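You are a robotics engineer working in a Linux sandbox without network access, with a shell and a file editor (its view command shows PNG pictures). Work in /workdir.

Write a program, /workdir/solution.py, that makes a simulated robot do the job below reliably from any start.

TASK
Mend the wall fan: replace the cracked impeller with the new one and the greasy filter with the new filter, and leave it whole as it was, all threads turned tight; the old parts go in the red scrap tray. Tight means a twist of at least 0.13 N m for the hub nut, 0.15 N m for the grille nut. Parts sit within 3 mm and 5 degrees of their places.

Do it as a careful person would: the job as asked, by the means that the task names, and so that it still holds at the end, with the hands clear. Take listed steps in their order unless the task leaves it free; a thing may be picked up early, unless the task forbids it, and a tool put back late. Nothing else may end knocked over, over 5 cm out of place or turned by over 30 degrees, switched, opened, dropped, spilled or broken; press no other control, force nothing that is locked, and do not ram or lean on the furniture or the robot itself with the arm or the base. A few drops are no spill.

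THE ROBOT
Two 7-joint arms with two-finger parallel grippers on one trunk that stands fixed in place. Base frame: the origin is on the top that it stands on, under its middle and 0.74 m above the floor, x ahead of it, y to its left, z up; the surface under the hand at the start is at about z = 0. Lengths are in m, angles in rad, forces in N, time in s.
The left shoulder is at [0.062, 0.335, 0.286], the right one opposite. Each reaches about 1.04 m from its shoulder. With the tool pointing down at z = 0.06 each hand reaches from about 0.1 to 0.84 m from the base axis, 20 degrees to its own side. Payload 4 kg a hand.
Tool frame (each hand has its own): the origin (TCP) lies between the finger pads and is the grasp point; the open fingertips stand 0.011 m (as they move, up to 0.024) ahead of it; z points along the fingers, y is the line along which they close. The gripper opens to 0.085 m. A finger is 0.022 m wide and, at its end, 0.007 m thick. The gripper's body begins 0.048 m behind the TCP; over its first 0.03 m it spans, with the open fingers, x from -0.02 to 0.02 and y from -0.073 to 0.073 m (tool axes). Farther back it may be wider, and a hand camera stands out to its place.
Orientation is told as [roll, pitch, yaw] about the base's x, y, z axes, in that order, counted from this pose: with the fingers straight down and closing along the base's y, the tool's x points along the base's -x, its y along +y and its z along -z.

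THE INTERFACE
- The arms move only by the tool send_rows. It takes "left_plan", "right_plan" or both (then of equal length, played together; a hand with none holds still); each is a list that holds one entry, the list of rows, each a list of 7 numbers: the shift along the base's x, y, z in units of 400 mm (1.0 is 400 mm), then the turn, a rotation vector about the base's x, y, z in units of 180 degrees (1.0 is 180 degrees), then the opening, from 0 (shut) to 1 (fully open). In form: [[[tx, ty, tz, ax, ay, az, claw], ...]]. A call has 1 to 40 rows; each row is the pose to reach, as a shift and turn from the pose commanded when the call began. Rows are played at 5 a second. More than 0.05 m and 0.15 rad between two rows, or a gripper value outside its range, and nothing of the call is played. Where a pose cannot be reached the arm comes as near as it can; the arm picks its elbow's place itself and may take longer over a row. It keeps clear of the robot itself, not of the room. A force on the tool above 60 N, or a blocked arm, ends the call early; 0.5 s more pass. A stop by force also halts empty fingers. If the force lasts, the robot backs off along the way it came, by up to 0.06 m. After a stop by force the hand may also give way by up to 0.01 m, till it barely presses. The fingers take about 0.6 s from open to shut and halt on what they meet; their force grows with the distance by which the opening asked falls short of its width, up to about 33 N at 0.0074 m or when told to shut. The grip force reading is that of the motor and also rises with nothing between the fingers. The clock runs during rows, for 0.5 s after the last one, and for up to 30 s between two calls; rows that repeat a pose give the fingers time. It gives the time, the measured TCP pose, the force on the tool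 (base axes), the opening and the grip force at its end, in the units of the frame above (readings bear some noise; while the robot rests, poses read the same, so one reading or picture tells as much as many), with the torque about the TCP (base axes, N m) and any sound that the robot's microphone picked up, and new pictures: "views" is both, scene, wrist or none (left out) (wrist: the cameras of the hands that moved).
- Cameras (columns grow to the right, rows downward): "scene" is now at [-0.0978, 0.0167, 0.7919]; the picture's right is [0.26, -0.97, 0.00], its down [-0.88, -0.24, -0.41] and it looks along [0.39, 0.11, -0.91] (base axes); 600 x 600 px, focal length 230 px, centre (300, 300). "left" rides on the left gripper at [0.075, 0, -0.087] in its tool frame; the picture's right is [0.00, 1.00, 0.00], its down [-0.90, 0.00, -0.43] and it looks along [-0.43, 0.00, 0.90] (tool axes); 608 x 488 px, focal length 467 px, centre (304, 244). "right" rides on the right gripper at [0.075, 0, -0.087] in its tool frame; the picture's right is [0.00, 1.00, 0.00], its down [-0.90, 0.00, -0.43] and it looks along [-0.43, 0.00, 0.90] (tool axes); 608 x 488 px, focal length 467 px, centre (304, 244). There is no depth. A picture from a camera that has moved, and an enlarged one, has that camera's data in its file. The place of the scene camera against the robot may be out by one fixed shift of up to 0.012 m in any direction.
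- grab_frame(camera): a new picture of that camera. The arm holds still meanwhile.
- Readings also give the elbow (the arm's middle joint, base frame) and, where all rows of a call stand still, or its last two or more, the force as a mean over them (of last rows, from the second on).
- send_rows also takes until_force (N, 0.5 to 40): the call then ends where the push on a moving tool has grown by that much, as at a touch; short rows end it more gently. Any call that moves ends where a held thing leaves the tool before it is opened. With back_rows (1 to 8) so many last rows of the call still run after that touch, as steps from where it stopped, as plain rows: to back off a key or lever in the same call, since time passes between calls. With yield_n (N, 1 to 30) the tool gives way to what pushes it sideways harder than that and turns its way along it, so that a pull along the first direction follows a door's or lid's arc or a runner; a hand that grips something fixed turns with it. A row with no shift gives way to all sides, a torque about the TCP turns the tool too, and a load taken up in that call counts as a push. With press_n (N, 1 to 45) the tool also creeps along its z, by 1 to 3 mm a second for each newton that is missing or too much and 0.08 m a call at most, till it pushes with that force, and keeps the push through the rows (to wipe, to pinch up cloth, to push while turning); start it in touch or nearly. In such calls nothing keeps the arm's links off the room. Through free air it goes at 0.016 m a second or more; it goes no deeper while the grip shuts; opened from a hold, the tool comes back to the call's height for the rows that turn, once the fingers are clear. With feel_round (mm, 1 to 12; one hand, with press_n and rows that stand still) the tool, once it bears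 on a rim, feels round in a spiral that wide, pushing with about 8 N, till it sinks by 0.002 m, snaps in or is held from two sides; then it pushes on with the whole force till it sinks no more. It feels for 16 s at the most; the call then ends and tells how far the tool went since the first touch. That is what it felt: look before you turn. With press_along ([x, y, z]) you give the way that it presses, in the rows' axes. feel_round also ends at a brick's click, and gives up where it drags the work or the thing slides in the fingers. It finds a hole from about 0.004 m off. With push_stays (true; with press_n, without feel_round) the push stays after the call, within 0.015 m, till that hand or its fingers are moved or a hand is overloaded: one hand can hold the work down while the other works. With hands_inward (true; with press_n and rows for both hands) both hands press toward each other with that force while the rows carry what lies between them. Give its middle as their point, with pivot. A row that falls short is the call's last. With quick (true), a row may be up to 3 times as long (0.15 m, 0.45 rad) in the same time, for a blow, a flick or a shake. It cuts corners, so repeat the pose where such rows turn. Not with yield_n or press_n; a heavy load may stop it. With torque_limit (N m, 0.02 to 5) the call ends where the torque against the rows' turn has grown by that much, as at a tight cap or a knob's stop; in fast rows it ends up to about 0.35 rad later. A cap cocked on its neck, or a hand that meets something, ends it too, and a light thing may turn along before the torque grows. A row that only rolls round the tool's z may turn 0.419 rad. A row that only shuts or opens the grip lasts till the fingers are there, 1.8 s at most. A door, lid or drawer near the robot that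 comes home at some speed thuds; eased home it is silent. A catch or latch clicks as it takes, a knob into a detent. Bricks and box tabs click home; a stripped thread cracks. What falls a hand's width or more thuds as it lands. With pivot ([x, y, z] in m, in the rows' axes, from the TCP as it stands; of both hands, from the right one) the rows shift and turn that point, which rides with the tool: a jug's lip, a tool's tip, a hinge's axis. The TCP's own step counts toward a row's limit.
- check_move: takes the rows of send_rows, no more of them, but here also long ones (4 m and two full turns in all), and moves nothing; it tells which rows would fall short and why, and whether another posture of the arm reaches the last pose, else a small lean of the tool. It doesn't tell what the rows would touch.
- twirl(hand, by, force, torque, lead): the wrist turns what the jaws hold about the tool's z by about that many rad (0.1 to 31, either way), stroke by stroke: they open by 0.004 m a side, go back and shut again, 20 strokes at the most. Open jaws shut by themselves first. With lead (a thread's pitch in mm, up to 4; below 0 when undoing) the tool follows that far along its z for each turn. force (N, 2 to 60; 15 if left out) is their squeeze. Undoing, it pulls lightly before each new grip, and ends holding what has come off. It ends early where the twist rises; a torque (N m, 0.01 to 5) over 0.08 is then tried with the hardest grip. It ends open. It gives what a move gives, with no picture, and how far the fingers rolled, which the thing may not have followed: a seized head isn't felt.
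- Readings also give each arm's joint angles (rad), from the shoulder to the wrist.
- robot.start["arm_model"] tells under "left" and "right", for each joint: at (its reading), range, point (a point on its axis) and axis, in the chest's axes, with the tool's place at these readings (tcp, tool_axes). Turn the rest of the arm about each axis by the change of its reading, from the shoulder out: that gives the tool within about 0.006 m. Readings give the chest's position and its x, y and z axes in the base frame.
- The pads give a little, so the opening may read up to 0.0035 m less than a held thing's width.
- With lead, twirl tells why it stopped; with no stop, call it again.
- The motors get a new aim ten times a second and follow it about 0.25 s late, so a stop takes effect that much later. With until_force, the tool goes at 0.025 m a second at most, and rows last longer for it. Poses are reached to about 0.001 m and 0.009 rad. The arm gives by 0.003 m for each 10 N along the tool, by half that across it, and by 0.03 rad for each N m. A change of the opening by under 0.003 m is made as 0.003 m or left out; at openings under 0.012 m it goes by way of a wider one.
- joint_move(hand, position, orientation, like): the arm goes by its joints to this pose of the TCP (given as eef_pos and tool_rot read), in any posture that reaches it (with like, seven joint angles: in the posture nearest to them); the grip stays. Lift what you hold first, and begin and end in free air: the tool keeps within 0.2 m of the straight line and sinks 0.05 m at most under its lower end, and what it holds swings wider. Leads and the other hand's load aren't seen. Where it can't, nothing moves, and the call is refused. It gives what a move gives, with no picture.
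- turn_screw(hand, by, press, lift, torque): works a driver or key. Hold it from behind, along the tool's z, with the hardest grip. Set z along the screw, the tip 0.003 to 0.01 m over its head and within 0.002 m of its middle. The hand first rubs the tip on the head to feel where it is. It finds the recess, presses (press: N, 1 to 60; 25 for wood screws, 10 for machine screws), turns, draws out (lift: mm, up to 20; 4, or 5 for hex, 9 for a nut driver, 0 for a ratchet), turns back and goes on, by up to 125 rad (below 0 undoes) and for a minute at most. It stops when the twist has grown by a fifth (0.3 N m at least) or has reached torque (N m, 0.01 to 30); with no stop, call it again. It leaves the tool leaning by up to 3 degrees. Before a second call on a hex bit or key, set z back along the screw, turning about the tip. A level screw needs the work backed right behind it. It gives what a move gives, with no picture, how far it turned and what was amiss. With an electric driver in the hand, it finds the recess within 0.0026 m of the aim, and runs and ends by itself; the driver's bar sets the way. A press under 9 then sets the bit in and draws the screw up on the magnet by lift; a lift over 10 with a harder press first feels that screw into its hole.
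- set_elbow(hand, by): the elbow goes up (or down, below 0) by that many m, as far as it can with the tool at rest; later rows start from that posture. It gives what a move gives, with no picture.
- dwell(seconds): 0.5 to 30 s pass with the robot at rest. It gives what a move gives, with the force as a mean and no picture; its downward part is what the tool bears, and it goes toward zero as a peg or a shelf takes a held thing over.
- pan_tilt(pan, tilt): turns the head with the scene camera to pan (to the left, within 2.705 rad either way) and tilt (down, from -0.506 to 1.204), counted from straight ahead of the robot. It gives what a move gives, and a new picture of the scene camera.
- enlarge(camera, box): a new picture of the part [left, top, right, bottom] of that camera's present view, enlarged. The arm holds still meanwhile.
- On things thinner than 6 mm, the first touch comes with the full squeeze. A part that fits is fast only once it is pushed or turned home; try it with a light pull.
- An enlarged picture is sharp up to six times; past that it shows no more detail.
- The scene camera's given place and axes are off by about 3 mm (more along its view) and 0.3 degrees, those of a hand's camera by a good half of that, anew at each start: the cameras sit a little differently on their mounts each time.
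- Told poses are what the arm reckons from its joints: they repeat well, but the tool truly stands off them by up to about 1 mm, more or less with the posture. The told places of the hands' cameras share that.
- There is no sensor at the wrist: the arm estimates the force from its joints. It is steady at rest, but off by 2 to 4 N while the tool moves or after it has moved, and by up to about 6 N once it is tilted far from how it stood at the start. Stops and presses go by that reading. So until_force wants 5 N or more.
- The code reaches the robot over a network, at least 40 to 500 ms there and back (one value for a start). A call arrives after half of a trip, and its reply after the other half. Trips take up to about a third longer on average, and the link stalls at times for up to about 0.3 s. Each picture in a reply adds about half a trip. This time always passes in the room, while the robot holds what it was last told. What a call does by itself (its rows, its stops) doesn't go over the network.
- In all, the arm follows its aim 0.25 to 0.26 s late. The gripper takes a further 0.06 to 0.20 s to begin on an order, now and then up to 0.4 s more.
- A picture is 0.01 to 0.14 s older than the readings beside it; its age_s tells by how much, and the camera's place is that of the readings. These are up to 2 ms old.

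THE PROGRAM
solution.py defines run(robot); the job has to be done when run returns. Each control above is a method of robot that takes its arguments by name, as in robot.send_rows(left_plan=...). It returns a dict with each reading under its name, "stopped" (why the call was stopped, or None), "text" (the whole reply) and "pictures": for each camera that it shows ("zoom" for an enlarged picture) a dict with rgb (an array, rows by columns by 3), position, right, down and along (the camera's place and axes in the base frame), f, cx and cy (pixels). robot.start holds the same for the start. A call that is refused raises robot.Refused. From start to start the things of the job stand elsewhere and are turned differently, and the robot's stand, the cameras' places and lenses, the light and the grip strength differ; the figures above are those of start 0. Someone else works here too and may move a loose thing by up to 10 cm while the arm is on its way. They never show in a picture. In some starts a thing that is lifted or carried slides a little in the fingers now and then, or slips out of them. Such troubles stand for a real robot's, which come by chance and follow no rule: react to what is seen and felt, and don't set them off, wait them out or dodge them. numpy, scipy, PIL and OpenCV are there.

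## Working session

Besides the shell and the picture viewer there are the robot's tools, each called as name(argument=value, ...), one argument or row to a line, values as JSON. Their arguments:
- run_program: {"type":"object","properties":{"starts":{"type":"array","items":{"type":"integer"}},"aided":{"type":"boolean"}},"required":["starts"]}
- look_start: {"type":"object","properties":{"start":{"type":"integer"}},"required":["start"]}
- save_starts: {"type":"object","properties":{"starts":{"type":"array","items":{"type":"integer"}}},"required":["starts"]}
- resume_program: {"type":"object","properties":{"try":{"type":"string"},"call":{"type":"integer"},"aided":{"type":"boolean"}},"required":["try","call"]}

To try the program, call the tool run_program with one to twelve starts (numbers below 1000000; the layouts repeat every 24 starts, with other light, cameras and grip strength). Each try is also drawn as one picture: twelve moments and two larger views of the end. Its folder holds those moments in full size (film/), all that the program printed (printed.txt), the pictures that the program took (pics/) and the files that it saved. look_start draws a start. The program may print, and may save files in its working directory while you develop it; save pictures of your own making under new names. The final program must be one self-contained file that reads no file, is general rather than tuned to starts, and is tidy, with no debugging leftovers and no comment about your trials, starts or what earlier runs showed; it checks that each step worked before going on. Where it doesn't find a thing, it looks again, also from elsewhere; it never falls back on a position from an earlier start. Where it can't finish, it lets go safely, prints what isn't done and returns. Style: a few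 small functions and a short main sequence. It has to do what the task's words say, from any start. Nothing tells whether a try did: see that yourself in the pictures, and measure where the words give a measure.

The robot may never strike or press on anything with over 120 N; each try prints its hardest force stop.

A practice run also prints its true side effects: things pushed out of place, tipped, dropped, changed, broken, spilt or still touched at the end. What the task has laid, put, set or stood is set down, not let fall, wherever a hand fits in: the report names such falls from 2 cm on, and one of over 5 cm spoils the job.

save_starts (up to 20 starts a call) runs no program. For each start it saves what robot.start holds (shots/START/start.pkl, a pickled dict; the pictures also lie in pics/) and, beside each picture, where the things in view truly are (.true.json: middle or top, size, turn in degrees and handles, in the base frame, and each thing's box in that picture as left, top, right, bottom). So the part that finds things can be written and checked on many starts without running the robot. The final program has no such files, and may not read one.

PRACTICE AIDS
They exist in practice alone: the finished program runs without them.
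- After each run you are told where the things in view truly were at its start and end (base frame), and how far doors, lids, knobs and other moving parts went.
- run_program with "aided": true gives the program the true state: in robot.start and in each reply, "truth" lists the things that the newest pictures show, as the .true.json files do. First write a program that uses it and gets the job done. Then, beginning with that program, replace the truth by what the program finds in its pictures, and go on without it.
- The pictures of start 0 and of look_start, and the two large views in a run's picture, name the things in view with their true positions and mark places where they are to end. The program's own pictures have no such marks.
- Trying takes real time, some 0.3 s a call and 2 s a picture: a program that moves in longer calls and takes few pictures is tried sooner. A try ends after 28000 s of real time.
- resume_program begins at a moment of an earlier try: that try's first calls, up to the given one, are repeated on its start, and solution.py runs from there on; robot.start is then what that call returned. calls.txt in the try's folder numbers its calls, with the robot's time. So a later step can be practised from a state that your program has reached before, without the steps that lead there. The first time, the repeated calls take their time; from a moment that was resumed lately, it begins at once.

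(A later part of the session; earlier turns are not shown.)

```bash
cd /workdir && sed -n '/===== 3 /,$p' runs/028_start8/log.txt | cut -c1-330 | sed 's/  */ /g' | head -90
```

```text
[ 46 80.7] ===== 3 take_off grille nut
[ 46 80.7] > unscrew grille nut
[ 46 80.7] > approach grille nut 
[ 46 80.7] > travel (307.6 304.2 195.5 | -3.267 0.000 0.000) 0.06
[ 47 85.9] . send_ left_=20 (307.4 304.5 215.6 | 3.018 0.000 -0.002) f [1.0, 1.0, 1.4] tz -0.06 w 0.0605 el [ 0.15 -0.02 0.05 2.21 0. 0.96 0.02] 
[ 47 85.9] > find grille nut
[ 48 85.9] < spot fan z0.000 r0.194 [0.92, 0.46, 0.51, 0.53] (301.9 230.1 0.4 | -1.652 0.000 0.000) ERR (-0.1 -0.9 0.4) yaw 0.3 tilt 0 0.5s
[ 48 85.9] < spot grille nut z0.099 r0.006 [0.97] (307.9 303.9 99.3 | -1.652 0.000 0.000) ERR (-0.1 -1.1 0.3) yaw 0.0 tilt 0 0.0s
[ 49 87.8] . send_ left_=1 (308.4 303.2 215.8 | 3.014 0.000 -0.004) f [0.4, 1.4, 2.2] tz -0.05 w 0.0405 el [ 0.15 -0.02 0.04 2.2 0. 0.96 0.02] 
[ 50 88.5] . send_ left_=1 (307.6 304.5 215.6 | 3.014 -0.002 0.005) f [1.4, 1.4, 1.8] tz -0.08 w 0.0405 el [ 0.14 -0.02 0.05 2.2 -0. 0.96 0.04] 
[ 51 92.7] . send_ left_=18 until=7 (307.4 303.4 126.1 | 3.014 -0.003 0.005) f [0.5, 0.1, 0.7] tz 0.04 w 0.0405 el [ 0.14 0.19 0.05 2.38 -0.03 0.58 0.06] 
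[ 51 92.7] < lower goal (307.9 303.9 105.8 | -3.268 0.000 0.000) height 0.3 0.0s
[ 52 92.7] < spot grille nut z0.099 r0.005 [0.94] (307.5 304.3 99.1 | -1.652 0.000 0.000) ERR (-0.5 -0.7 0.1) yaw 0.0 tilt 0 0.0s
[ 53 93.5] . send_ left_=1 (307.8 303.4 126.5 | 3.014 -0.002 0.005) f [0.4, 0.2, 0.7] tz 0.04 w 0.0405 el [ 0.14 0.18 0.05 2.38 -0.03 0.58 0.06] 
[ 54 163.7] . twirl by=-31 force=20 lead=-1.0 (307.2 304.3 129.0 | 1.257 -0.005 -0.003) f [3.2, -0.5, 1.3] tz 0.02 w 0.0405 el [ 1.13 1.06 1.97 2.41 -0.95 1.43 -3.05] fingers rolled: -13.98 | strokes: 6
[ 55 171.2] . send_ left_=35 (307.5 304.3 129.1 | 3.019 -0.005 -0.005) f [3.1, -0.1, 1.7] tz -0.05 w 0.0405 el [ 0.88 0.24 0.92 2.39 -0.31 0.63 0.4 ] 
[ 56 248.1] . twirl by=-31 force=20 lead=-1.0 (307.3 304.5 131.6 | 1.277 0.003 -0.005) f [3.7, 0.9, 2.2] tz 0.04 w 0.0397 el [ 1.12 1.07 1.99 2.4 -0.94 1.46 -3.06] fingers rolled: -17.104 | strokes: 6
[ 57 255.6] . send_ left_=35 (307.3 304.1 131.8 | 3.011 0.000 -0.007) f [0.4, 1.6, -0.1] tz -0.06 w 0.0397 el [ 0.92 0.22 0.96 2.4 -0.3 0.64 0.4 ] 
[ 58 283.3] . twirl by=-22.243430373795476 force=20 lead=-1.0 (307.9 305.1 138.5 | 1.272 -0.009 0.000) f [0.5, -0.3, -0.1] tz -0.05 w 0.0267 el [ 1.09 1.16 2.08 2.39 -0.93 1.57 -3.01] fingers rolled: -7.679 | strokes: 3 | stopped: it has come off its thread and is still held
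[ 58 283.3] > take_hold grille nut
[ 59 284.1] . send_ left_=1 (307.9 305.0 138.5 | 1.272 -0.009 -0.002) f [0.5, -0.3, -0.1] tz -0.06 w 0.0267 el [ 1.09 1.16 2.08 2.39 -0.93 1.57 -3.01] 
[ 60 284.1] < measure_hold grille nut [1.0, 1.0] (307.8 303.4 110.8 | -1.652 0.000 0.000) ERR (-0.2 -0.6 0.8) yaw -0.0 tilt 1 off (-1.8 -0.3 -7.7) 0.0s
[ 60 284.1] > lift 
[ 61 285.8] . send_ left_=5 until=20 (307.8 304.9 163.0 | 1.272 -0.011 0.000) f [2.8, 0.9, 0.5] tz -0.06 w 0.0267 el [ 1.09 1.17 2.17 2.34 -0.87 1.66 -3. ] 
[ 62 286.5] . joint (307.7 304.9 162.8 | 1.272 -0.009 0.000) f [2.8, 0.9, 0.5] tz -0.07 w 0.0267 el [ 1.09 1.17 2.17 2.34 -0.87 1.66 -3. ] 
[ 63 287.3] . joint (307.7 304.9 162.8 | 1.272 -0.009 0.000) f [2.7, 1.0, 0.5] tz -0.06 w 0.0267 el [ 1.09 1.17 2.17 2.34 -0.87 1.66 -3. ] 
[ 64 288.1] . joint (307.7 304.9 162.8 | 1.272 -0.009 0.000) f [2.7, 0.9, 0.5] tz -0.06 w 0.0267 el [ 1.09 1.17 2.17 2.34 -0.87 1.66 -3. ] 
[ 65 288.9] . joint (307.7 304.9 162.8 | 1.272 -0.009 0.000) f [2.7, 1.0, 0.6] tz -0.06 w 0.0267 el [ 1.09 1.17 2.17 2.34 -0.87 1.66 -3. ] 
[ 66 289.6] . joint (307.7 304.9 162.8 | 1.272 -0.009 0.000) f [2.8, 1.0, 0.6] tz -0.06 w 0.0267 el [ 1.09 1.17 2.17 2.34 -0.87 1.66 -3. ] 
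[ 67 290.4] . joint (307.7 304.9 162.8 | 1.272 -0.009 0.000) f [2.8, 0.9, 0.6] tz -0.06 w 0.0267 el [ 1.09 1.17 2.17 2.34 -0.87 1.66 -3. ] 
[ 68 291.1] . joint (307.7 304.9 162.8 | 1.272 -0.009 0.000) f [2.8, 0.9, 0.6] tz -0.07 w 0.0267 el [ 1.09 1.17 2.17 2.34 -0.87 1.66 -3. ] 
[ 69 291.9] . joint (307.7 304.9 162.8 | 1.272 -0.009 0.000) f [2.8, 1.0, 0.5] tz -0.06 w 0.0267 el [ 1.09 1.17 2.17 2.34 -0.87 1.66 -3. ] 
[ 70 292.7] . joint (307.7 304.9 162.8 | 1.272 -0.009 0.000) f [2.7, 1.0, 0.5] tz -0.07 w 0.0267 el [ 1.09 1.17 2.17 2.34 -0.87 1.66 -3. ] 
[ 71 306.5] . joint (308.4 305.4 163.0 | 1.274 -0.011 0.002) f [2.2, -0.4, 0.8] tz -0.01 w 0.0267 el [-2.12 -1.17 -1.02 2.29 -0.91 1.66 -3. ] 
[ 71 306.5] > set_down 
[ 71 306.5] > travel (437.9 -104.5 22.7 | -3.366 -0.009 -0.002)
[ 72 307.6] . send_ left_=1 (308.2 305.1 168.3 | 1.274 -0.009 0.002) f [1.3, 1.8, 0.1] tz -0.03 w 0.0267 el [-2.12 -1.16 -1.01 2.28 -0.9 1.67 -3. ] 
[ 73 309.4] . send_ left_=6 (373.2 181.4 167.5 | 0.930 -0.011 -0.005) f [1.3, 1.6, 2.2] tz -0.01 w 0.0267 el [-1.98 -1.44 -0.94 2.02 -1.14 2.05 -3.06] left hand out of reach, approached as far as the arm can: row 6 (row 6: joint 6, 7 at its end (1 is at the shoulder); short by 0.02 m and 0.035 rad)
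[ 73 309.4] ! travel Trouble('the arm fell short of a pose')
[ 73 309.4] ! set_down Trouble('the arm fell short of a pose')
[ 73 309.4] PRINT Trouble: the arm fell short of a pose
[ 73 309.4] > let_go 
[ 73 309.4] > lift 
[ 74 310.5] . send_ left_=3 until=20 (373.5 182.5 179.3 | 0.925 -0.010 -0.005) f [1.6, -0.9, 0.2] tz -0.08 w 0.0267 el [-1.98 -1.42 -0.93 2. -1.12 2.05 -3.06] 
[ 74 310.5] > set_down 
[ 74 310.5] > travel (438.0 -104.0 22.7 | -3.687 -0.009 -0.002)
[ 75 311.6] . send_ left_=6 (373.0 180.9 179.5 | 0.921 -0.011 -0.005) f [1.7, -0.8, 0.8] tz -0.08 w 0.0267 el [-1.98 -1.42 -0.93 2. -1.12 2.05 -3.06] left hand out of reach, approached as far as the arm can: row 1 (row 1: joint 6, 7 at its end (1 is at the shoulder); short by 0.023 m and 0.035 rad)
[ 75 311.6] ! travel Trouble('the arm fell short of a pose')
[ 75 311.6] ! set_down Trouble('the arm fell short of a pose')
[ 76 312.3] . send_ left_=1 (373.1 180.9 179.5 | 0.923 -0.009 -0.005) f [1.7, -0.7, 0.8] tz -0.09 w 0.0267 el [-1.98 -1.42 -0.93 2. -1.12 2.05 -3.06] 
[ 77 315.3] . send_ left_=37 until=7 (373.6 181.5 126.7 | 0.921 -0.011 -0.006) f [3.3, -0.2, 3.4] tz -0.01 w 0.0267 el [-1.97 -1.51 -1.01 2.08 -1.23 2.01 -3.06] stopped in row 12 (left hand): the force on the tool changed by as much as was asked; the commanded pose now lies on the row's line, as far along as the tool got
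[ 77 315.3] < lower goal (373.2 181.0 7.7 | 0.921 -0.011 -0.005) height 99.0 0.0s
[ 77 315.3] > release 
[ 78 316.5] . send_ left_=1 (374.4 181.0 127.1 | 0.922 -0.010 -0.007) f [5.4, -0.3, 3.0] tz 0.01 w 0.0397 el [-1.97 -1.51 -1.01 2.08 -1.23 2.01 -3.06] 
[ 79 318.1] . send_ left_=5 (372.7 183.3 207.9 | 0.913 -0.011 -0.009) f [3.0, 0.8, -0.9] tz -0.07 w 0.04 el [-1.98 -1.35 -0.9 1.96 -1.07 2.06 -3.05] left hand out of reach, approached as far as the arm can: row 5 (row 5: joint 6, 7 at its end (1 is at the shoulder); short by 0.01 m and 0.0 rad)
[ 79 318.1] > pick grille nut 
[ 79 318.1] > approach grille nut 
[ 79 318.1] > travel (373.1 180.0 195.5 | -3.289 0.000 0.000) 0.06
[ 80 323.2] . send_ left_=17 (372.7 181.4 207.9 | -1.189 -0.009 -0.005) f [0.9, 1.4, -0.3] tz -0.05 w 0.0599 el [-1.77 -0.87 -1.37 1.94 -0.86 1.48 -1.34] 
[ 81 324.4] . joint (372.7 181.6 208.2 | -1.187 -0.009 -0.005) f [1.6, 1.6, 0.1] tz -0.11 w 0.0599 el [-1.76 -0.73 -1.51 1.94 -0.76 1.34 -1.47] 
[ 82 325.2] . joint (372.9 181.8 208.0 | -1.187 -0.009 -0.004) f [1.6, 1.4, 0.8] tz -0.07 w 0.0599 el [-1.75 -0.74 -1.5 1.94 -0.77 1.35 -1.46] 
[ 83 330.3] . joint (372.4 181.4 207.9 | -1.189 -0.010 -0.005) f [2.5, 1.1, 2.1] tz -0.01 w 0.0599 el [-0.01 0.25 -0.54 1.96 0.14 0.96 -2.55] 
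[ 84 331.6] . joint (372.5 181.5 207.8 | -1.189 -0.010 -0.005) f [4.0, -0.2, 2.3] tz 0.07 w 0.0599 el [ 0.15 0.23 -0.34 1.96 0.08 0.96 -2.48] 
[ 85 332.8] . joint (372.5 181.5 207.8 | -1.189 -0.012 -0.005) f [4.2, 0.1, 2.1] tz -0.01 w 0.0599 el [ 0.26 0.22 -0.2 1.97 0.04 0.96 -2.43] 
[ 86 334.0] . joint (372.5 181.4 207.9 | -1.189 -0.012 -0.005) f [3.7, 0.0, 1.7] tz -0.03 w 0.0599 el [ 0.39 0.21 -0.04 1.97 -0. 0.96 -2.39] 
[ 87 338.0] . send_ left_=17 (373.0 180.6 215.5 | 2.993 0.005 0.000) f [1.1, -0.1, 1.5] tz -0.09 w 0.0599 el [ 0.13 0.22 -0.37 1.95 0.1 0.99 -0.4 ] 
[ 88 339.6] . joint (372.9 180.8 215.5 | 2.997 0.007 0.000) f [0.5, -1.4, 3.5] tz -0.02 w 0.0599 el [ 0.41 0.2 -0.04 1.96 0.01 0.98 -0.31] 
[ 88 339.6] > find grille nut
[ 89 339.6] < spot grille nut z0.000 r0.120 [0.0, 0.31, 0.0, 0.0] None 0.1s
[ 89 339.6] < spot grille nut z0.099 r0.085 [1.0, 0.0, 0.26, 0.27] (337.4 145.8 99.1 | -2.003 0.000 0.000) ERR (-0.6 -0.2 0.1) yaw 0.0 tilt 0 0.1s
[ 89 339.6] > travel (337.4 145.8 195.6 | -3.428 0.000 0.000) 0.06
[ 90 341.1] . send_ left_=2 (337.5 145.0 216.0 | 2.850 0.002 -0.002) f [3.7, 0.7, 0.3] tz 0.03 w 0.0599 el [ 0.49 0.18 -0.11 1.99 0.03 0.98 -0.32] 
[ 90 341.1] > find grille nut
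[ 91 341.1] < spot grille nut z0.000 r0.120 [0.37, 0.0, 0.0, 0.0] None 0.0s
[ 91 341.1] < spot grille nut z0.099 r0.085 [0.31, 0.94, 0.24, 0.26] (337.4 145.9 99.8 | -2.003 0.000 0.000) ERR (-0.6 -0.1 0.8) yaw 0.0 tilt 0 0.1s
[ 92 342.2] . send_ left_=1 (337.7 146.7 215.6 | 2.860 -0.002 0.000) f [3.8, 0.6, 0.9] tz -0.05 w 0.04 el [ 0.48 0.18 -0.11 1.99 0.02 0.98 -0.32] 
[ 93 343.0] . send_ left_=1 (337.4 145.6 215.7 | 2.850 0.000 0.000) f [3.4, 0.5, 0.0] tz -0.01 w 0.04 el [ 0.49 0.18 -0.11 1.99 0.02 0.98 -0.32] 
[ 94 347.1] . send_ left_=18 until=7 (337.4 146.1 126.1 | 2.859 -0.002 -0.002) f [3.4, 1.4, 0.6] tz 0.07 w 0.04 el [ 0.53 0.34 -0.06 2.14 0.04 0.67 -0.34] 
[ 94 347.1] < lower goal (337.4 145.9 106.3 | -3.427 0.000 0.000) height -0.2 0.0s
[ 95 347.1] < spot grille nut z0.100 r0.005 [0.91] (337.3 146.1 99.3 | -2.003 0.000 0.000) ERR (-0.7 0.1 0.3) yaw 0.0 tilt 0 0.0s
[ 95 347.1] > take_hold grille nut
[ 96 348.2] . send_ left_=1 (337.5 146.4 126.3 | 2.861 -0.002 -0.002) f [4.0, 2.3, 1.0] tz 0.04 w 0.0267 el [ 0.53 0.34 -0.06 2.14 0.04 0.67 -0.34] 
[ 97 348.2] < measure_hold grille nut [0.82, 0.0] (337.1 146.2 99.0 | -2.003 0.000 0.000) ERR (-0.9 0.2 -0.0) yaw 0.0 tilt 0 off (0.3 0.4 -7.3) 0.0s
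[ 97 348.2] > lift 
[ 98 350.5] . send_ left_=8 until=20 (337.3 146.1 162.4 | 2.860 -0.002 0.007) f [2.3, 0.6, -9.8] tz -0.05 w 0.0284 el [ 0.52 0.26 -0.07 2.09 0.02 0.79 -0.32] 
[ 98 350.5] > set_down 
[ 98 350.5] > travel (440.1 -104.4 22.3 | -3.687 -0.002 -0.002)
[ 99 351.5] . send_ left_=1 (337.3 146.0 167.6 | 2.862 -0.002 0.005) f [1.2, 1.2, -10.8] tz 0.07 w 0.0284 el [ 0.52 0.25 -0.07 2.08 0.02 0.81 -0.32] 
[ 100 354.5] . send_ left_=13 (438.3 -82.6 85.6 | 2.623 0.016 -0.007) f [1.6, -1.2, 3.1] tz -0.11 w 0.0 el [ 0.78 0.8 -0.1 1.4 0.11 0.93 -0.39] stops so far: 1, the hardest at 60 N | stopped in row 13 (left hand): the force on the tool passed its limit at 60 N (the readings are from after the stop); the commanded pos
[ 100 354.5] ! travel Trouble('stopped in row 13 (left hand): the force on the tool passed its limit at 60 N (the readings are from after the stop); the commanded pose is now the measured one')
```

View /workdir/runs/028_start8/film.png

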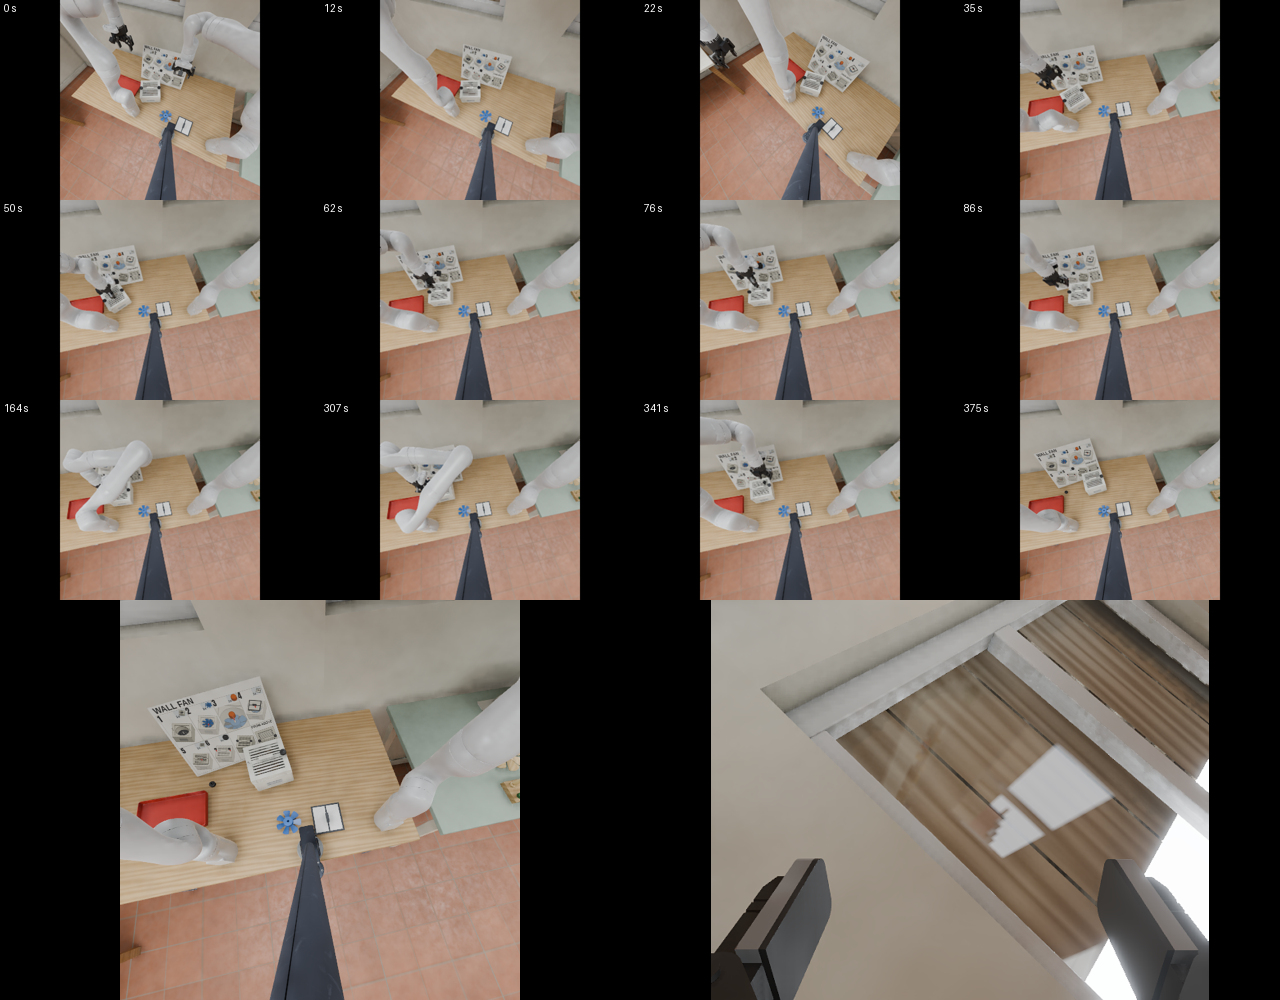

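```bash
cd /workdir && for s in 0 2 8 9; do echo == $s; grep -B1 "twirl" runs/028_start$s/log.txt | grep -v '^--' | sed -E 's/\[ *([0-9]+) +([0-9.]+)\] +\. (twirl by=-?[0-9]+|send_)[^(]*\([0-9. -]+\| ([0-9.-]+) [^)]*\).*el \[([^]]*)\]/\1 \2 \3 yaw \4 q \5/; s/  */ /g; s/fingers rolled://; s/stopped: (.{22}).*/\1/' | awk '/send_/{split($0,a," q "); n=split(a[2],q," "); pre=$5" q3="q[3]" q7="q[7]; next} {print pre, "->", $0}' | cut -c1-190; done
```

```text
== 0
2.150 q3=0.02 q7=0.02 -> 53 169.1 twirl by=-31 yaw -0.468 q 1.69 0.5 0.96 2.1 -0.55 0.82 -3.07  -13.107 | strokes: 6
2.145 q3=0.06 q7=0.06 -> 55 251.7 twirl by=-31 yaw -0.477 q 1.68 0.47 0.94 2.1 -0.54 0.82 -3.07  -16.232 | strokes: 6
2.138 q3=0. q7=0.01 -> 57 301.1 twirl by=-23 yaw -0.473 q 1.76 0.52 1.09 2.08 -0.6 0.9 -3.  -9.948 | strokes: 4 | it has come off its th
2.480 q3=-0.36 q7=-0.13 -> 86 406.4 twirl by=-31 yaw 0.726 q 1.67 1.04 1.96 2.42 -0.94 1.41 -3.06  -13.963 | strokes: 5
2.476 q3=0.91 q7=0.39 -> 88 476.0 twirl by=-31 yaw 0.730 q 1.66 1.07 1.98 2.4 -0.94 1.45 -3.06  -13.963 | strokes: 5
2.476 q3=0.95 q7=0.43 -> 90 527.5 twirl by=-25 yaw 0.726 q 1.64 1.11 2.05 2.4 -0.92 1.52 -3.01  -10.821 | strokes: 4 | it has come off its th
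2.280 q3=-0.02 q7=0. -> 180 749.6 twirl by=-31 yaw 0.010 q 1.61 0.56 1.06 2.34 -0.84 0.68 -3.07  -13.456 | strokes: 6
2.283 q3=-0.04 q7=-0.03 -> 182 832.2 twirl by=-31 yaw 0.007 q 1.6 0.56 1.06 2.33 -0.82 0.7 -3.07  -16.581 | strokes: 6
2.280 q3=-0.05 q7=-0.04 -> 184 881.4 twirl by=-19 yaw 0.012 q 1.73 0.64 1.26 2.33 -0.88 0.81 -3.  -10.297 | strokes: 4 | it has come off its th
2.286 q3=-0.61 q7=-0.53 -> 267 1108.4 twirl by=31 yaw -1.733 q 0.01 0.88 -1.33 2.28 1.11 1. 2.82  16.581 | strokes: 6
2.288 q3=-0.3 q7=-0.26 -> 269 1187.0 twirl by=31 yaw -0.551 q 0.08 0.66 -1.05 2.3 0.96 0.7 1.85  16.04 | strokes: 7 | the twist at the wrist
2.290 q3=-0.26 q7=-0.29 -> 271 1203.7 twirl by=2 yaw 2.264 q 0.63 0.42 -0.28 2.29 0.28 0.47 -0.26  0.035 | strokes: 2 | the twist at the wrist
2.140 q3=-0.54 q7=-0.3 -> 344 1394.1 twirl by=31 yaw -1.874 q 0.13 0.88 -1.41 2.04 0.97 1.17 3.04  16.581 | strokes: 6
2.136 q3=-0.41 q7=-0.23 -> 346 1464.9 twirl by=31 yaw -1.878 q 0.13 0.87 -1.4 2.06 0.98 1.13 3.03  16.581 | strokes: 6
2.145 q3=-0.38 q7=-0.21 -> 348 1484.1 twirl by=20 yaw 1.733 q 0.61 0.43 -0.49 2.06 0.29 0.73 0.12  0.192 | strokes: 2 | the twist at the wrist
2.143 q3=-0.38 q7=-0.2 -> 350 1498.8 twirl by=2 yaw 1.714 q 0.61 0.43 -0.49 2.06 0.3 0.74 0.14  0.384 | strokes: 2 | the twist at the wrist
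2.472 q3=-0.11 q7=0. -> 374 1611.3 twirl by=31 yaw -2.074 q -0.26 1.22 -1.93 2.35 1.06 1.57 3.06  17.104 | strokes: 6
2.487 q3=-0.95 q7=-0.47 -> 376 1690.9 twirl by=31 yaw -0.227 q -0.4 0.71 -1.55 2.37 0.93 0.98 1.6  15.987 | strokes: 7 | the twist at the wrist
2.491 q3=-0.8 q7=-0.35 -> 378 1707.6 twirl by=2 yaw 2.327 q -0.07 0.29 -0.83 2.34 0.35 0.65 -0.22  0.017 | strokes: 2 | the twist at the wrist
== 2
-2.827 q3=-0.07 q7=0. -> 49 159.8 twirl by=-31 yaw 1.714 q 0.67 1.09 1.98 2.4 -0.96 1.47 -3.06  -13.98 | strokes: 6
-2.829 q3=0.94 q7=0.41 -> 51 243.8 twirl by=-31 yaw 1.712 q 0.67 1.16 2.02 2.38 -0.95 1.54 -3.06  -17.104 | strokes: 6
-2.833 q3=1.02 q7=0.51 -> 53 278.9 twirl by=-22 yaw 1.707 q 0.64 1.14 2.04 2.38 -0.94 1.58 -3.01  -7.679 | strokes: 3 | it has come off its th
-2.346 q3=0.02 q7=0.03 -> 98 409.3 twirl by=-31 yaw 1.833 q 0.18 0.83 1.6 2.23 -0.92 1.16 -3.06  -13.631 | strokes: 6
-2.341 q3=0.52 q7=0.3 -> 100 493.4 twirl by=-31 yaw 1.851 q 0.16 0.83 1.62 2.23 -0.94 1.2 -3.03  -16.755 | strokes: 6
-2.340 q3=0.54 q7=0.27 -> 102 543.3 twirl by=-22 yaw 1.845 q 0.21 0.91 1.72 2.22 -0.95 1.26 -3.01  -10.472 | strokes: 4 | it has come off its th
-2.562 q3=-0.2 q7=-0.19 -> 179 742.8 twirl by=-31 yaw 1.621 q 0.31 0.73 1.37 2.4 -1.02 0.88 -2.96  -13.631 | strokes: 6
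-2.559 q3=0.22 q7=0.22 -> 181 826.0 twirl by=-31 yaw 1.630 q 0.32 0.75 1.41 2.4 -1.01 0.92 -2.96  -16.755 | strokes: 6
-2.562 q3=0.24 q7=0.25 -> 183 860.0 twirl by=-18 yaw 1.634 q 0.37 0.78 1.49 2.4 -1.01 0.97 -2.96  -7.33 | strokes: 3 | it has come off its th
-2.557 q3=-0.6 q7=-0.55 -> 275 1090.1 twirl by=31 yaw -0.468 q -1.44 0.74 -1.23 2.36 1.07 0.81 3.04  16.755 | strokes: 6
-2.564 q3=-0.16 q7=-0.09 -> 277 1167.9 twirl by=31 yaw 1.082 q -1.21 0.52 -0.79 2.34 0.7 0.55 1.92  15.917 | strokes: 7 | the twist at the wrist
-2.557 q3=0. q7=0.02 -> 279 1184.3 twirl by=2 yaw -2.571 q -0.6 0.36 0. 2.4 -0. 0.35 0.04  0.017 | strokes: 2 | the twist at the wrist
-2.846 q3=-0.34 q7=-0.08 -> 344 1365.8 twirl by=31 yaw -1.098 q -1.22 1.2 -1.91 2.35 1.08 1.54 3.06  17.104 | strokes: 6
-2.843 q3=-0.89 q7=-0.42 -> 346 1445.4 twirl by=31 yaw 0.604 q -1.33 0.75 -1.55 2.36 0.94 1.02 1.7  16.109 | strokes: 7 | the twist at the wrist
-2.843 q3=-0.79 q7=-0.34 -> 348 1461.9 twirl by=2 yaw -2.850 q -0.99 0.27 -0.78 2.36 0.32 0.61 -0.33  0.0 | strokes: 2 | the twist at the wrist
-2.349 q3=-0.43 q7=-0.21 -> 374 1579.4 twirl by=31 yaw -0.253 q -1.73 0.9 -1.54 2.18 1.02 1.18 3.06  16.755 | strokes: 6
-2.349 q3=-0.5 q7=-0.23 -> 376 1659.3 twirl by=31 yaw 0.903 q -1.69 0.67 -1.27 2.17 0.81 0.94 2.17  16.092 | strokes: 7 | the twist at the wrist
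-2.338 q3=-0.39 q7=-0.23 -> 378 1681.5 twirl by=2 yaw 1.838 q -1.25 0.34 -0.55 2.21 0.3 0.65 1.79  2.007 | strokes: 3
-2.346 q3=0.01 q7=-0. -> 380 1697.2 twirl by=18 yaw -2.381 q -0.8 0.3 0. 2.2 0. 0.65 0.04  0.017 | strokes: 2 | the twist at the wrist
-2.344 q3=0.02 q7=0.01 -> 382 1709.9 twirl by=2 yaw -2.515 q -0.83 0.3 -0.02 2.2 0.02 0.65 0.17  0.035 | strokes: 2 | the twist at the wrist
== 8
3.014 q3=0.05 q7=0.06 -> 54 163.7 twirl by=-31 yaw 1.257 q 1.13 1.06 1.97 2.41 -0.95 1.43 -3.05  -13.98 | strokes: 6
3.019 q3=0.92 q7=0.4 -> 56 248.1 twirl by=-31 yaw 1.277 q 1.12 1.07 1.99 2.4 -0.94 1.46 -3.06  -17.104 | strokes: 6
3.011 q3=0.96 q7=0.4 -> 58 283.3 twirl by=-22 yaw 1.272 q 1.09 1.16 2.08 2.39 -0.93 1.57 -3.01  -7.679 | strokes: 3 | it has come off its th
== 9
-3.085 q3=0.04 q7=0.02 -> 51 165.9 twirl by=-31 yaw 1.445 q 0.95 1.08 1.98 2.4 -0.95 1.46 -3.06  -13.98 | strokes: 6
-3.080 q3=0.94 q7=0.44 -> 53 250.7 twirl by=-31 yaw 1.456 q 0.94 1.03 1.97 2.41 -0.94 1.43 -3.06  -17.104 | strokes: 6
-3.082 q3=0.92 q7=0.33 -> 55 286.4 twirl by=-22 yaw 1.456 q 0.92 1.16 2.09 2.4 -0.93 1.57 -3.  -7.679 | strokes: 3 | it has come off its th
2.669 q3=-0.05 q7=-0. -> 93 404.3 twirl by=-31 yaw 0.747 q 1.47 0.97 1.79 2.3 -0.98 1.33 -3.06  -13.788 | strokes: 5
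2.668 q3=0.73 q7=0.36 -> 95 473.8 twirl by=-31 yaw 0.745 q 1.49 1.02 1.83 2.3 -0.98 1.38 -3.06  -13.788 | strokes: 5
2.660 q3=0.77 q7=0.42 -> 97 525.2 twirl by=-25 yaw 0.740 q 1.47 1.01 1.85 2.29 -0.97 1.41 -3.04  -10.647 | strokes: 4 | it has come off its th
2.911 q3=0. q7=0.01 -> 223 797.2 twirl by=-31 yaw 0.815 q 1.11 0.63 1.3 2.44 -0.96 0.78 -3.02 stops so far: 1, the hardest at 60 N |  -16.755 | strokes: 6
2.902 q3=0.13 q7=0.11 -> 225 880.8 twirl by=-31 yaw 0.812 q 1.17 0.64 1.34 2.44 -0.94 0.78 -3.07 stops so far: 1, the hardest at 60 N |  -16.755 | strokes: 6
2.899 q3=0.16 q7=0.18 -> 227 900.8 twirl by=-15 yaw 1.152 q 1.18 1.06 1.78 2.43 -1.07 1.32 -3.06 stops so far: 1, the hardest at 60 N |  -4.538 | strokes: 2 | it has come off its th
2.909 q3=-0.36 q7=-0.31 -> 320 1137.4 twirl by=31 yaw -1.284 q -0.66 0.8 -1.33 2.39 1.1 0.9 2.97 stops so far: 1, the hardest at 60 N |  16.755 | strokes: 6
2.906 q3=-0.21 q7=-0.18 -> 322 1216.1 twirl by=31 yaw 0.314 q -0.44 0.53 -0.89 2.4 0.85 0.56 1.68 stops so far: 1, the hardest at 60 N |  15.638 | strokes: 7 | the twist at the wrist
2.906 q3=-0.18 q7=-0.11 -> 324 1233.0 twirl by=2 yaw 2.609 q 0.01 0.37 -0.24 2.43 0.23 0.36 0.07 stops so far: 1, the hardest at 60 N |  0.017 | strokes: 2 | the twist at the wrist
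-3.093 q3=-0.34 q7=-0.08 -> 388 1420.5 twirl by=31 yaw -1.358 q -0.97 1.2 -1.92 2.36 1.07 1.54 3.06 stops so far: 1, the hardest at 60 N |  17.104 | strokes: 6
-3.079 q3=-0.93 q7=-0.44 -> 390 1500.2 twirl by=31 yaw 0.592 q -1.1 0.7 -1.51 2.37 0.92 0.96 1.52 stops so far: 1, the hardest at 60 N |  15.987 | strokes: 7 | the twist at the wrist
-3.077 q3=-0.79 q7=-0.38 -> 392 1516.7 twirl by=2 yaw -3.091 q -0.74 0.28 -0.78 2.35 0.35 0.62 -0.36 stops so far: 1, the hardest at 60 N |  0.017 | strokes: 2 | the twist at the wrist
2.665 q3=-0.43 q7=-0.17 -> 415 1630.6 twirl by=31 yaw -1.698 q -0.46 1.1 -1.75 2.24 1.08 1.41 3.06 stops so far: 1, the hardest at 60 N |  16.93 | strokes: 6
2.669 q3=-0.71 q7=-0.38 -> 417 1719.6 twirl by=31 yaw -0.134 q -0.45 0.65 -1.34 2.25 0.84 0.93 1.85 stops so far: 1, the hardest at 60 N |  16.249 | strokes: 8 | the twist at the wrist
2.669 q3=-0.55 q7=-0.25 -> 419 1741.6 twirl by=2 yaw 0.565 q -0.3 0.41 -0.95 2.26 0.5 0.69 1.58 stops so far: 1, the hardest at 60 N |  2.007 | strokes: 3
2.669 q3=-0.35 q7=-0.19 -> 421 1757.7 twirl by=18 yaw 2.541 q 0.15 0.27 -0.38 2.28 0.18 0.61 -0.07 stops so far: 1, the hardest at 60 N |  0.14 | strokes: 2 | the twist at the wrist
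2.663 q3=-0.35 q7=-0.18 -> 423 1770.7 twirl by=2 yaw 2.540 q 0.15 0.27 -0.38 2.28 0.18 0.6 -0.05 stops so far: 1, the hardest at 60 N |  0.017 | strokes: 2 | the twist at the wrist
```

```bash
cd /workdir && grep -h -c "leant" runs/028*/log.txt | tr '\n' ' '; grep "leant" runs/028*/log.txt | cut -c1-330 | head; for s in 1 3 4 5 6 10 11 12; do echo -n "$s: "; grep twirl runs/028_start$s/log.txt | sed -E 's/.*el \[([^]]*)\].*/\1/' | awk '{printf "(%s %s %s) ", $1,$2,$3}' | cut -c1-200; echo; done; echo; sed -n '/===== 4 /,/===== 6 /p' runs/028_start9/log.txt | sed -E 's/  */ /g; s/stopped in row ([0-9]+) \(left hand\): the force on the tool changed.*/touch \1/' | awk '$2>=103 || $1=="["&&$2>=103' | grep -v joint | cut -c1-215 | sed -n '1,95p'
```

```text
0 0 0 0 0 0 0 0 0 0 0 0 1: (1.8 0.85 1.6) (1.8 0.85 1.61) (1.8 0.95 1.71) (1.38 1.07 1.99) (1.4 1.07 1.99) (1.35 1.14 2.06) (1.52 0.67 1.3) (1.53 0.66 1.31) (1.57 0.74 1.44) (-0.26 0.88 -1.38) (-0.06 0.58 -0.93) (0.39 0.39 -0.2

3: (1.64 0.47 0.66) (1.68 0.47 0.7) (1.76 0.48 0.81) (2.12 0.36 1.39) (2.11 0.38 1.39) (2.22 0.44 1.56) (1.77 0.52 0.88) (1.75 0.51 0.86) (1.84 0.52 0.98) (0.25 0.92 -1.35) (0.44 0.65 -0.98) (0.82 0.46 -

4: (1.72 0.46 0.73) (1.7 0.44 0.71) (1.77 0.45 0.81) (0.96 0.19 0.11) (0.99 0.18 0.13) (2. 0.46 1.51) (1.74 0.54 0.94) (1.7 0.51 0.9) (1.83 0.54 1.04) (0.21 0.9 -1.34) (0.34 0.64 -0.99) (0.8 0.45 -0.32) 

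5: (1.33 1.06 1.98) (1.33 1.1 2.) (1.28 1.15 2.07) (0.81 0.78 1.57) (0.82 0.82 1.61) (0.82 0.89 1.71) (0.92 0.63 1.26) (0.94 0.65 1.31) (1. 0.72 1.43) (-0.83 0.8 -1.32) (-0.61 0.52 -0.83) (-0.08 0.37 -0.

6: (1.62 0.24 0.95) (1.9 0.4 1.4) (1.73 0.28 1.12) (1.98 0.66 1.7) (1.3 0.97 1.79) (1.3 1. 1.81) (1.31 0.97 1.82) (1.42 0.61 1.25) (1.45 0.61 1.3) (1.5 0.7 1.43) (-0.38 0.87 -1.4) (-0.16 0.54 -0.93) (0.3

10: (1.37 1.1 1.98) (1.37 1.13 2.) (1.35 1.14 2.04) (0.85 0.99 1.79) (0.85 1.03 1.81) (0.86 1.01 1.83) (1.01 0.65 1.3) (1.01 0.66 1.33) (1.07 0.73 1.46) (-0.79 0.84 -1.34) (-0.53 0.53 -0.85) (-0.09 0.38 -

11: (0.89 1.08 1.98) (0.89 1.13 2.01) (0.86 1.13 2.04) (1.4 0.98 1.78) (1.42 1.02 1.83) (1.42 1.02 1.85) (1.05 0.64 1.29) (1.12 0.65 1.36) (1.18 0.88 1.61) (-0.69 0.81 -1.34) (-0.48 0.52 -0.87) (0.03 0.37

12: (1.31 1.06 1.96) (1.31 1.13 2.02) (1.29 1.16 2.06) (0.82 0.86 1.62) (0.81 0.84 1.62) (0.84 0.94 1.73) (0.9 0.64 1.26) (0.98 0.69 1.35) (0.98 0.76 1.46) (-0.84 0.83 -1.32) (-0.57 0.52 -0.82) (-0.14 0.3


[ 109 537.0] > set_down 
[ 109 537.0] > travel (439.2 73.8 22.1 | -3.429 0.012 -0.002)
[ 110 538.3] . send_ left_=1 (315.1 199.3 167.8 | 0.740 0.012 -0.002) f [-0.3, 0.4, 0.3] tz 0.08 w 0.0265 el [ 1.45 1.09 2.02 2.23 -0.92 1.6 -2.98] 
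[ 111 539.6] . send_ left_=3 (380.7 140.1 167.1 | 0.681 0.009 0.000) f [-0.1, 0.2, 0.3] tz 0.06 w 0.0265 el [ 1.36 1.3 2.03 1.99 -1.12 1.87 -3.06] 
[ 120 555.0] . send_ left_=34 (438.8 73.2 73.8 | 2.855 0.010 0.000) f [0.0, 1.3, 1.5] tz 0.07 w 0.0265 el [ 1.35 1.12 1.43 1.83 -1.17 1.33 0.68] 
[ 128 565.3] < measure_hold grille nut [1.0, 1.0] (438.3 74.5 46.9 | -5.670 0.004 -0.002) ERR (-0.7 1.6 -1.1) yaw -0.0 tilt 1 off (1.2 -0.9 -6.8) 0.0s
[ 129 566.6] . send_ left_=1 (437.6 73.7 73.6 | 2.857 0.011 0.002) f [1.7, -0.8, 2.2] tz 0.06 w 0.0265 el [ 0.6 0.64 0. 1.8 0. 0.69 -0.31] 
[ 130 569.0] . send_ left_=16 until=7 (438.5 72.1 41.7 | 2.846 0.016 -0.009) f [1.2, -0.4, 2.1] tz 0.0 w 0.0265 el [ 0.61 0.7 0.01 1.82 0.01 0.61 -0.32] touch 8
[ 130 569.0] < lower goal (438.0 73.4 6.8 | -3.429 0.012 -0.002) height 14.9 0.0s
[ 131 570.0] . send_ left_=1 (437.3 72.8 57.4 | 2.846 0.016 -0.009) f [0.0, 1.0, 1.7] tz 0.09 w 0.0265 el [ 0.61 0.67 0.01 1.82 0.01 0.64 -0.32] 
[ 131 570.0] ! set_down Trouble('something is in the way of the grille nut')
[ 131 570.0] PRINT Trouble: something is in the way of the grille nut
[ 131 570.0] > let_go 
[ 131 570.0] > lift 
[ 132 571.3] . send_ left_=3 until=20 (437.6 73.0 69.4 | 2.846 0.016 -0.009) f [-0.6, 0.4, 1.1] tz 0.03 w 0.0265 el [ 0.61 0.65 0.01 1.81 0.01 0.68 -0.32] 
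[ 132 571.3] > set_down 
[ 132 571.3] > travel (438.0 73.4 21.8 | -3.429 0.012 -0.002)
[ 133 572.7] . send_ left_=2 (437.9 73.4 41.5 | 2.860 0.011 0.000) f [-1.8, 0.3, 1.6] tz 0.03 w 0.0265 el [ 0.6 0.7 0. 1.82 0. 0.61 -0.31] 
[ 134 572.7] < measure_hold grille nut [1.0, 1.0] (437.4 74.7 14.9 | -5.667 0.002 -0.000) ERR (-0.6 0.8 -1.1) yaw 0.0 tilt 1 off (1.1 -1.2 -6.6) 0.0s
[ 135 574.0] . send_ left_=1 (438.2 73.5 41.9 | 2.852 0.011 0.000) f [-1.4, 1.1, 1.7] tz 0.03 w 0.0265 el [ 0.6 0.7 0. 1.82 0. 0.61 -0.31] 
[ 136 575.7] . send_ left_=10 until=7 (437.7 73.0 33.3 | 2.852 0.012 -0.003) f [-1.0, 0.6, 1.6] tz -0.01 w 0.0265 el [ 0.6 0.72 0. 1.83 0. 0.59 -0.31] touch 5
[ 136 575.7] < lower goal (437.9 73.2 6.6 | -3.429 0.012 -0.002) height 6.7 0.0s
[ 136 575.7] > release 
[ 137 577.1] . send_ left_=1 (437.3 72.8 33.0 | 2.852 0.010 -0.002) f [-2.1, 0.7, 1.8] tz 0.05 w 0.04 el [ 0.6 0.72 0. 1.83 0. 0.59 -0.31] 
[ 138 578.8] . send_ left_=5 (437.3 73.5 123.7 | 2.852 0.012 -0.002) f [0.3, 0.9, 1.2] tz 0.02 w 0.04 el [ 0.6 0.55 0. 1.76 0.01 0.82 -0.31] 
[ 138 578.8] > find grille nut
[ 139 578.8] < spot grille nut z0.000 r0.120 [0.71, 0.32, 0.38, 0.28] (438.4 80.0 1.4 | -5.675 0.000 0.000) ERR (1.4 1.0 1.4) yaw 0.0 tilt 0 0.1s
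[ 139 578.8] > pick grille nut 
[ 139 578.8] > approach grille nut 
[ 139 578.8] > travel (438.4 80.0 97.9 | -3.417 0.000 0.000) 0.06
[ 140 580.6] . send_ left_=1 (438.7 79.3 117.0 | 2.866 0.002 -0.001) f [-0.2, 0.2, 1.4] tz 0.04 w 0.0601 el [ 0.59 0.56 0. 1.76 0. 0.82 -0.31] 
[ 140 580.6] > find grille nut
[ 141 580.6] < spot grille nut z0.000 r0.120 [0.72, 0.31, 0.34, 0.31] (438.5 80.1 1.4 | -5.675 0.000 0.000) ERR (1.5 1.1 1.4) yaw 0.0 tilt 0 0.1s
[ 142 582.6] . send_ left_=1 (437.9 80.5 117.0 | 2.866 -0.007 -0.002) f [0.1, 1.3, 1.3] tz 0.03 w 0.04 el [ 0.58 0.56 0. 1.76 -0. 0.83 -0.3 ] 
[ 143 583.5] . send_ left_=1 (439.0 80.0 118.1 | 2.866 0.004 -0.002) f [-0.2, 0.8, 1.7] tz 0.0 w 0.04 el [ 0.58 0.56 0. 1.76 0. 0.82 -0.3 ] 
[ 144 588.2] . send_ left_=19 until=7 (437.9 80.3 30.0 | 2.867 0.009 -0.005) f [-0.6, -0.6, 1.6] tz 0.13 w 0.04 el [ 0.59 0.72 0.01 1.84 0. 0.58 -0.31] touch 19
[ 144 588.2] < lower goal (438.5 80.1 7.9 | -3.417 0.000 0.000) height 2.1 0.0s
[ 145 588.2] < spot grille nut z0.001 r0.005 [0.99] (438.4 80.1 0.7 | -5.675 0.000 0.000) ERR (1.4 1.1 0.7) yaw 0.0 tilt 0 0.0s
[ 145 588.2] > take_hold grille nut
[ 146 589.7] . send_ left_=1 (438.3 79.7 31.0 | 2.866 0.002 0.003) f [-0.4, -0.7, 3.2] tz 0.16 w 0.0267 el [ 0.58 0.72 -0. 1.83 -0. 0.59 -0.3 ] 
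[ 147 589.7] < measure_hold grille nut [0.68, 0.0] (440.5 80.4 3.3 | -5.675 0.000 0.000) ERR (2.5 0.4 3.3) yaw 0.0 tilt 0 off (-1.9 -1.3 -7.7) 0.0s
[ 147 589.7] > lift 
[ 148 591.5] . send_ left_=3 until=20 (438.2 80.3 42.6 | 2.867 0.000 0.005) f [0.2, 0.9, 0.6] tz 0.09 w 0.0267 el [ 0.57 0.7 -0. 1.83 -0. 0.62 -0.3 ] 
[ 148 591.5] > set_down 
[ 148 591.5] > travel (435.0 73.9 22.7 | -3.429 0.002 0.003)
[ 149 592.7] . send_ left_=1 (435.1 74.0 42.6 | 2.859 0.000 -0.003) f [0.4, 0.7, 0.9] tz 0.15 w 0.0267 el [ 0.6 0.7 0. 1.82 0. 0.62 -0.32] 
[ 150 592.7] < measure_hold grille nut [0.94, 0.94] (436.1 75.2 13.4 | -5.682 -0.003 0.005) ERR (2.1 1.1 1.4) yaw 0.0 tilt 0 off (-0.6 -1.3 -9.2) 0.0s
[ 151 594.0] . send_ left_=1 (436.2 73.2 42.4 | 2.853 0.000 0.005) f [-0.3, 0.1, 1.2] tz 0.06 w 0.0267 el [ 0.59 0.7 -0. 1.82 -0. 0.62 -0.3 ] 
[ 152 596.3] . send_ left_=10 until=7 (436.3 73.7 30.9 | 2.855 0.005 0.005) f [0.2, 0.2, 1.7] tz 0.09 w 0.0267 el [ 0.59 0.72 -0. 1.83 0. 0.58 -0.31] touch 8
[ 152 596.3] < lower goal (436.2 73.5 9.2 | -3.429 0.002 0.003) height 1.7 0.0s
[ 152 596.3] > release 
[ 153 597.9] . send_ left_=1 (436.3 73.6 30.8 | 2.855 0.005 0.005) f [0.3, 0.1, 1.6] tz 0.11 w 0.0405 el [ 0.59 0.72 -0. 1.83 0. 0.58 -0.31] 
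[ 154 599.6] . send_ left_=5 (436.4 74.0 121.4 | 2.855 0.007 0.005) f [0.0, 0.2, 1.0] tz 0.06 w 0.0405 el [ 0.59 0.55 -0.01 1.76 0. 0.82 -0.31] 
[ 154 599.6] > find grille nut
[ 155 599.6] < spot grille nut z0.000 r0.120 [0.87, 0.3, 0.36, 0.28] (436.9 74.1 2.4 | -5.686 0.000 0.000) ERR (0.9 1.1 2.4) yaw 0.0 tilt 0 0.1s
[ 155 599.6] ===== 5 take_off grille
[ 155 599.6] > pick grille 
[ 155 599.6] > approach grille 
[ 155 599.6] > travel (312.4 276.5 195.0 | -4.645 0.000 0.000) 0.062
[ 156 603.8] . send_ left_=12 (311.7 276.7 215.1 | 1.637 -0.002 -0.003) f [0.3, 0.9, 1.4] tz 0.02 w 0.0624 el [-0.03 0.01 -0.24 2.18 0. 0.95 1.29] 
[ 156 603.8] > find grille
[ 157 603.8] < spot fan z0.000 r0.120 [0.94, 0.7, 0.56, 0.59] (311.3 274.4 0.2 | -1.517 0.000 0.000) ERR (0.3 1.4 0.2) yaw 0.1 tilt 0 0.5s
[ 157 603.8] < spot grille z0.079 r0.006 [0.94] (311.3 274.4 79.2 | -1.517 0.000 0.000) ERR (0.3 1.4 0.2) yaw 0.1 tilt 0 0.2s
[ 158 606.5] . send_ left_=1 (311.4 273.9 214.8 | 1.630 -0.004 0.000) f [0.5, 0.5, 0.8] tz 0.06 w 0.0424 el [-0.02 0.01 -0.25 2.18 0.01 0.95 1.29] 
[ 159 607.5] . send_ left_=1 (311.5 274.7 214.5 | 1.621 0.006 0.001) f [-0.2, -0.8, 1.0] tz 0.05 w 0.0424 el [-0.03 0.01 -0.24 2.18 -0. 0.95 1.32] 
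[ 160 611.9] . send_ left_=18 until=7 (310.9 273.6 125.2 | 1.622 -0.003 0.000) f [-0.2, 1.3, 2.1] tz 0.07 w 0.0424 el [ 0.02 0.22 -0.24 2.35 0.1 0.58 1.19] 
[ 160 611.9] < lower goal (311.3 274.4 105.2 | -4.659 0.000 0.000) height 0.0 0.0s
[ 161 611.9] < spot grille z0.079 r0.005 [0.86] (311.5 273.9 79.3 | -1.518 0.000 0.000) ERR (0.5 0.9 0.3) yaw 0.0 tilt 0 0.3s
[ 161 611.9] > take_hold grille
[ 162 614.3] . send_ left_=1 (311.1 273.7 125.5 | 1.622 -0.003 -0.002) f [0.2, 0.9, 2.2] tz 0.04 w 0.0181 el [ 0.02 0.22 -0.24 2.35 0.1 0.58 1.19] 
[ 163 614.3] < measure_hold grille [0.83, 0.6] (312.0 274.0 79.4 | -1.519 0.003 -0.001) ERR (1.0 0.9 0.4) yaw -0.0 tilt 0 off (0.1 -0.8 -26.1) 0.1s
[ 163 614.3] > lift 
[ 164 617.9] . send_ left_=12 until=20 (310.9 273.5 180.6 | 1.622 -0.003 -0.002) f [-0.5, 0.1, -1.2] tz -0.05 w 0.0181 el [-0.02 0.08 -0.25 2.25 0.03 0.82 1.26] 
[ 164 617.9] > set_down 
[ 164 617.9] > travel (497.3 573.7 41.1 | -3.143 -0.000 -0.003)
[ 165 619.1] . send_ left_=1 (311.9 274.7 186.6 | 1.623 -0.003 -0.002) f [0.5, 1.2, 0.0] tz -0.04 w 0.0181 el [-0.02 0.06 -0.25 2.24 0.03 0.84 1.27] 
[ 166 623.3] . send_ left_=18 (469.3 527.5 78.1 | 2.962 0.004 0.014) f [-3.0, 1.2, 3.8] tz -0.2 w 0.0183 el [-0.39 0.63 0.1 1.79 -0.11 0.73 0.74] stops so far: 1, the hardest at 60 N | stopped in row 18 (left hand):
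[ 166 623.3] ! travel Trouble('stopped in row 18 (left hand): the force on the tool passed its limit at 60 N (the readings are from after the stop); the commanded pose is now the measured one')
[ 166 623.3] ! set_down Trouble('stopped in row 18 (left hand): the force on the tool passed its limit at 60 N (the readings are from after the stop); the commanded pose is now the measured one')
[ 166 623.3] PRINT Trouble: stopped in row 18 (left hand): the force on the tool passed its limit at 60 N (the readings are from after the stop); the commanded pose is now the measured one
[ 166 623.3] > let_go 
[ 166 623.3] > lift 
[ 167 624.6] . send_ left_=3 until=20 (470.1 526.6 90.1 | 2.969 0.002 0.016) f [-1.4, 0.2, -0.5] tz 0.08 w 0.0181 el [-0.39 0.61 0.11 1.78 -0.11 0.76 0.73] stops so far: 1, the hardest at 60 N
[ 167 624.6] > set_down 
[ 167 624.6] > travel (497.3 573.7 41.1 | -3.143 -0.000 -0.003)
[ 168 626.4] . send_ left_=3 (496.8 572.9 61.2 | 3.136 -0.005 0.003) f [-0.3, 1.3, 0.6] tz 0.11 w 0.0181 el [-0.42 0.74 0.15 1.64 -0.15 0.78 0.64] stops so far: 1, the hardest at 60 N
[ 169 626.4] < measure_hold grille [0.94, 0.71] (501.3 573.7 14.5 | -0.008 -0.163 0.003) ERR (0.4 0.7 0.3) yaw -0.5 tilt 9 off (-4.8 -1.0 -26.7) 0.1s
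[ 170 627.9] . send_ left_=2 (500.0 574.9 61.0 | -3.137 -0.168 0.007) f [-0.2, 1.1, -0.3] tz 0.09 w 0.0181 el [-0.35 0.83 0.21 1.45 -0.09 1.02 0.55] stops so far: 1, the hardest at 60 N
[ 171 630.5] . send_ left_=10 until=7 (501.0 573.4 47.0 | 3.140 -0.166 0.005) f [0.7, 1.0, 2.1] tz 0.13 w 0.0181 el [-0.35 0.85 0.2 1.46 -0.09 0.99 0.55] stops so far: 1, the hardest at 60 N | touch 9
[ 171 630.5] < lower goal (497.0 573.8 27.1 | -3.141 -0.168 0.006) height 0.2 0.0s
[ 171 630.5] > release 
[ 172 631.8] . send_ left_=1 (501.0 573.3 46.9 | 3.138 -0.166 0.005) f [0.8, 0.9, 1.5] tz 0.14 w 0.0312 el [-0.35 0.85 0.2 1.46 -0.09 0.99 0.55] stops so far: 1, the hardest at 60 N
[ 173 633.6] . send_ left_=5 (500.5 573.5 137.0 | 3.138 -0.166 0.003) f [-0.3, 0.1, 2.1] tz 0.04 w 0.0312 el [-0.34 0.72 0.21 1.39 -0.07 1.19 0.55] stops so far: 1, the hardest at 60 N
[ 173 633.6] > find grille
[ 174 633.6] < spot grille z0.000 r0.120 [0.97, 0.32, 0.26, 0.26] (497.5 574.2 0.2 | -0.004 0.000 0.000) ERR (0.5 1.2 0.2) yaw -0.2 tilt 0 0.6s
```

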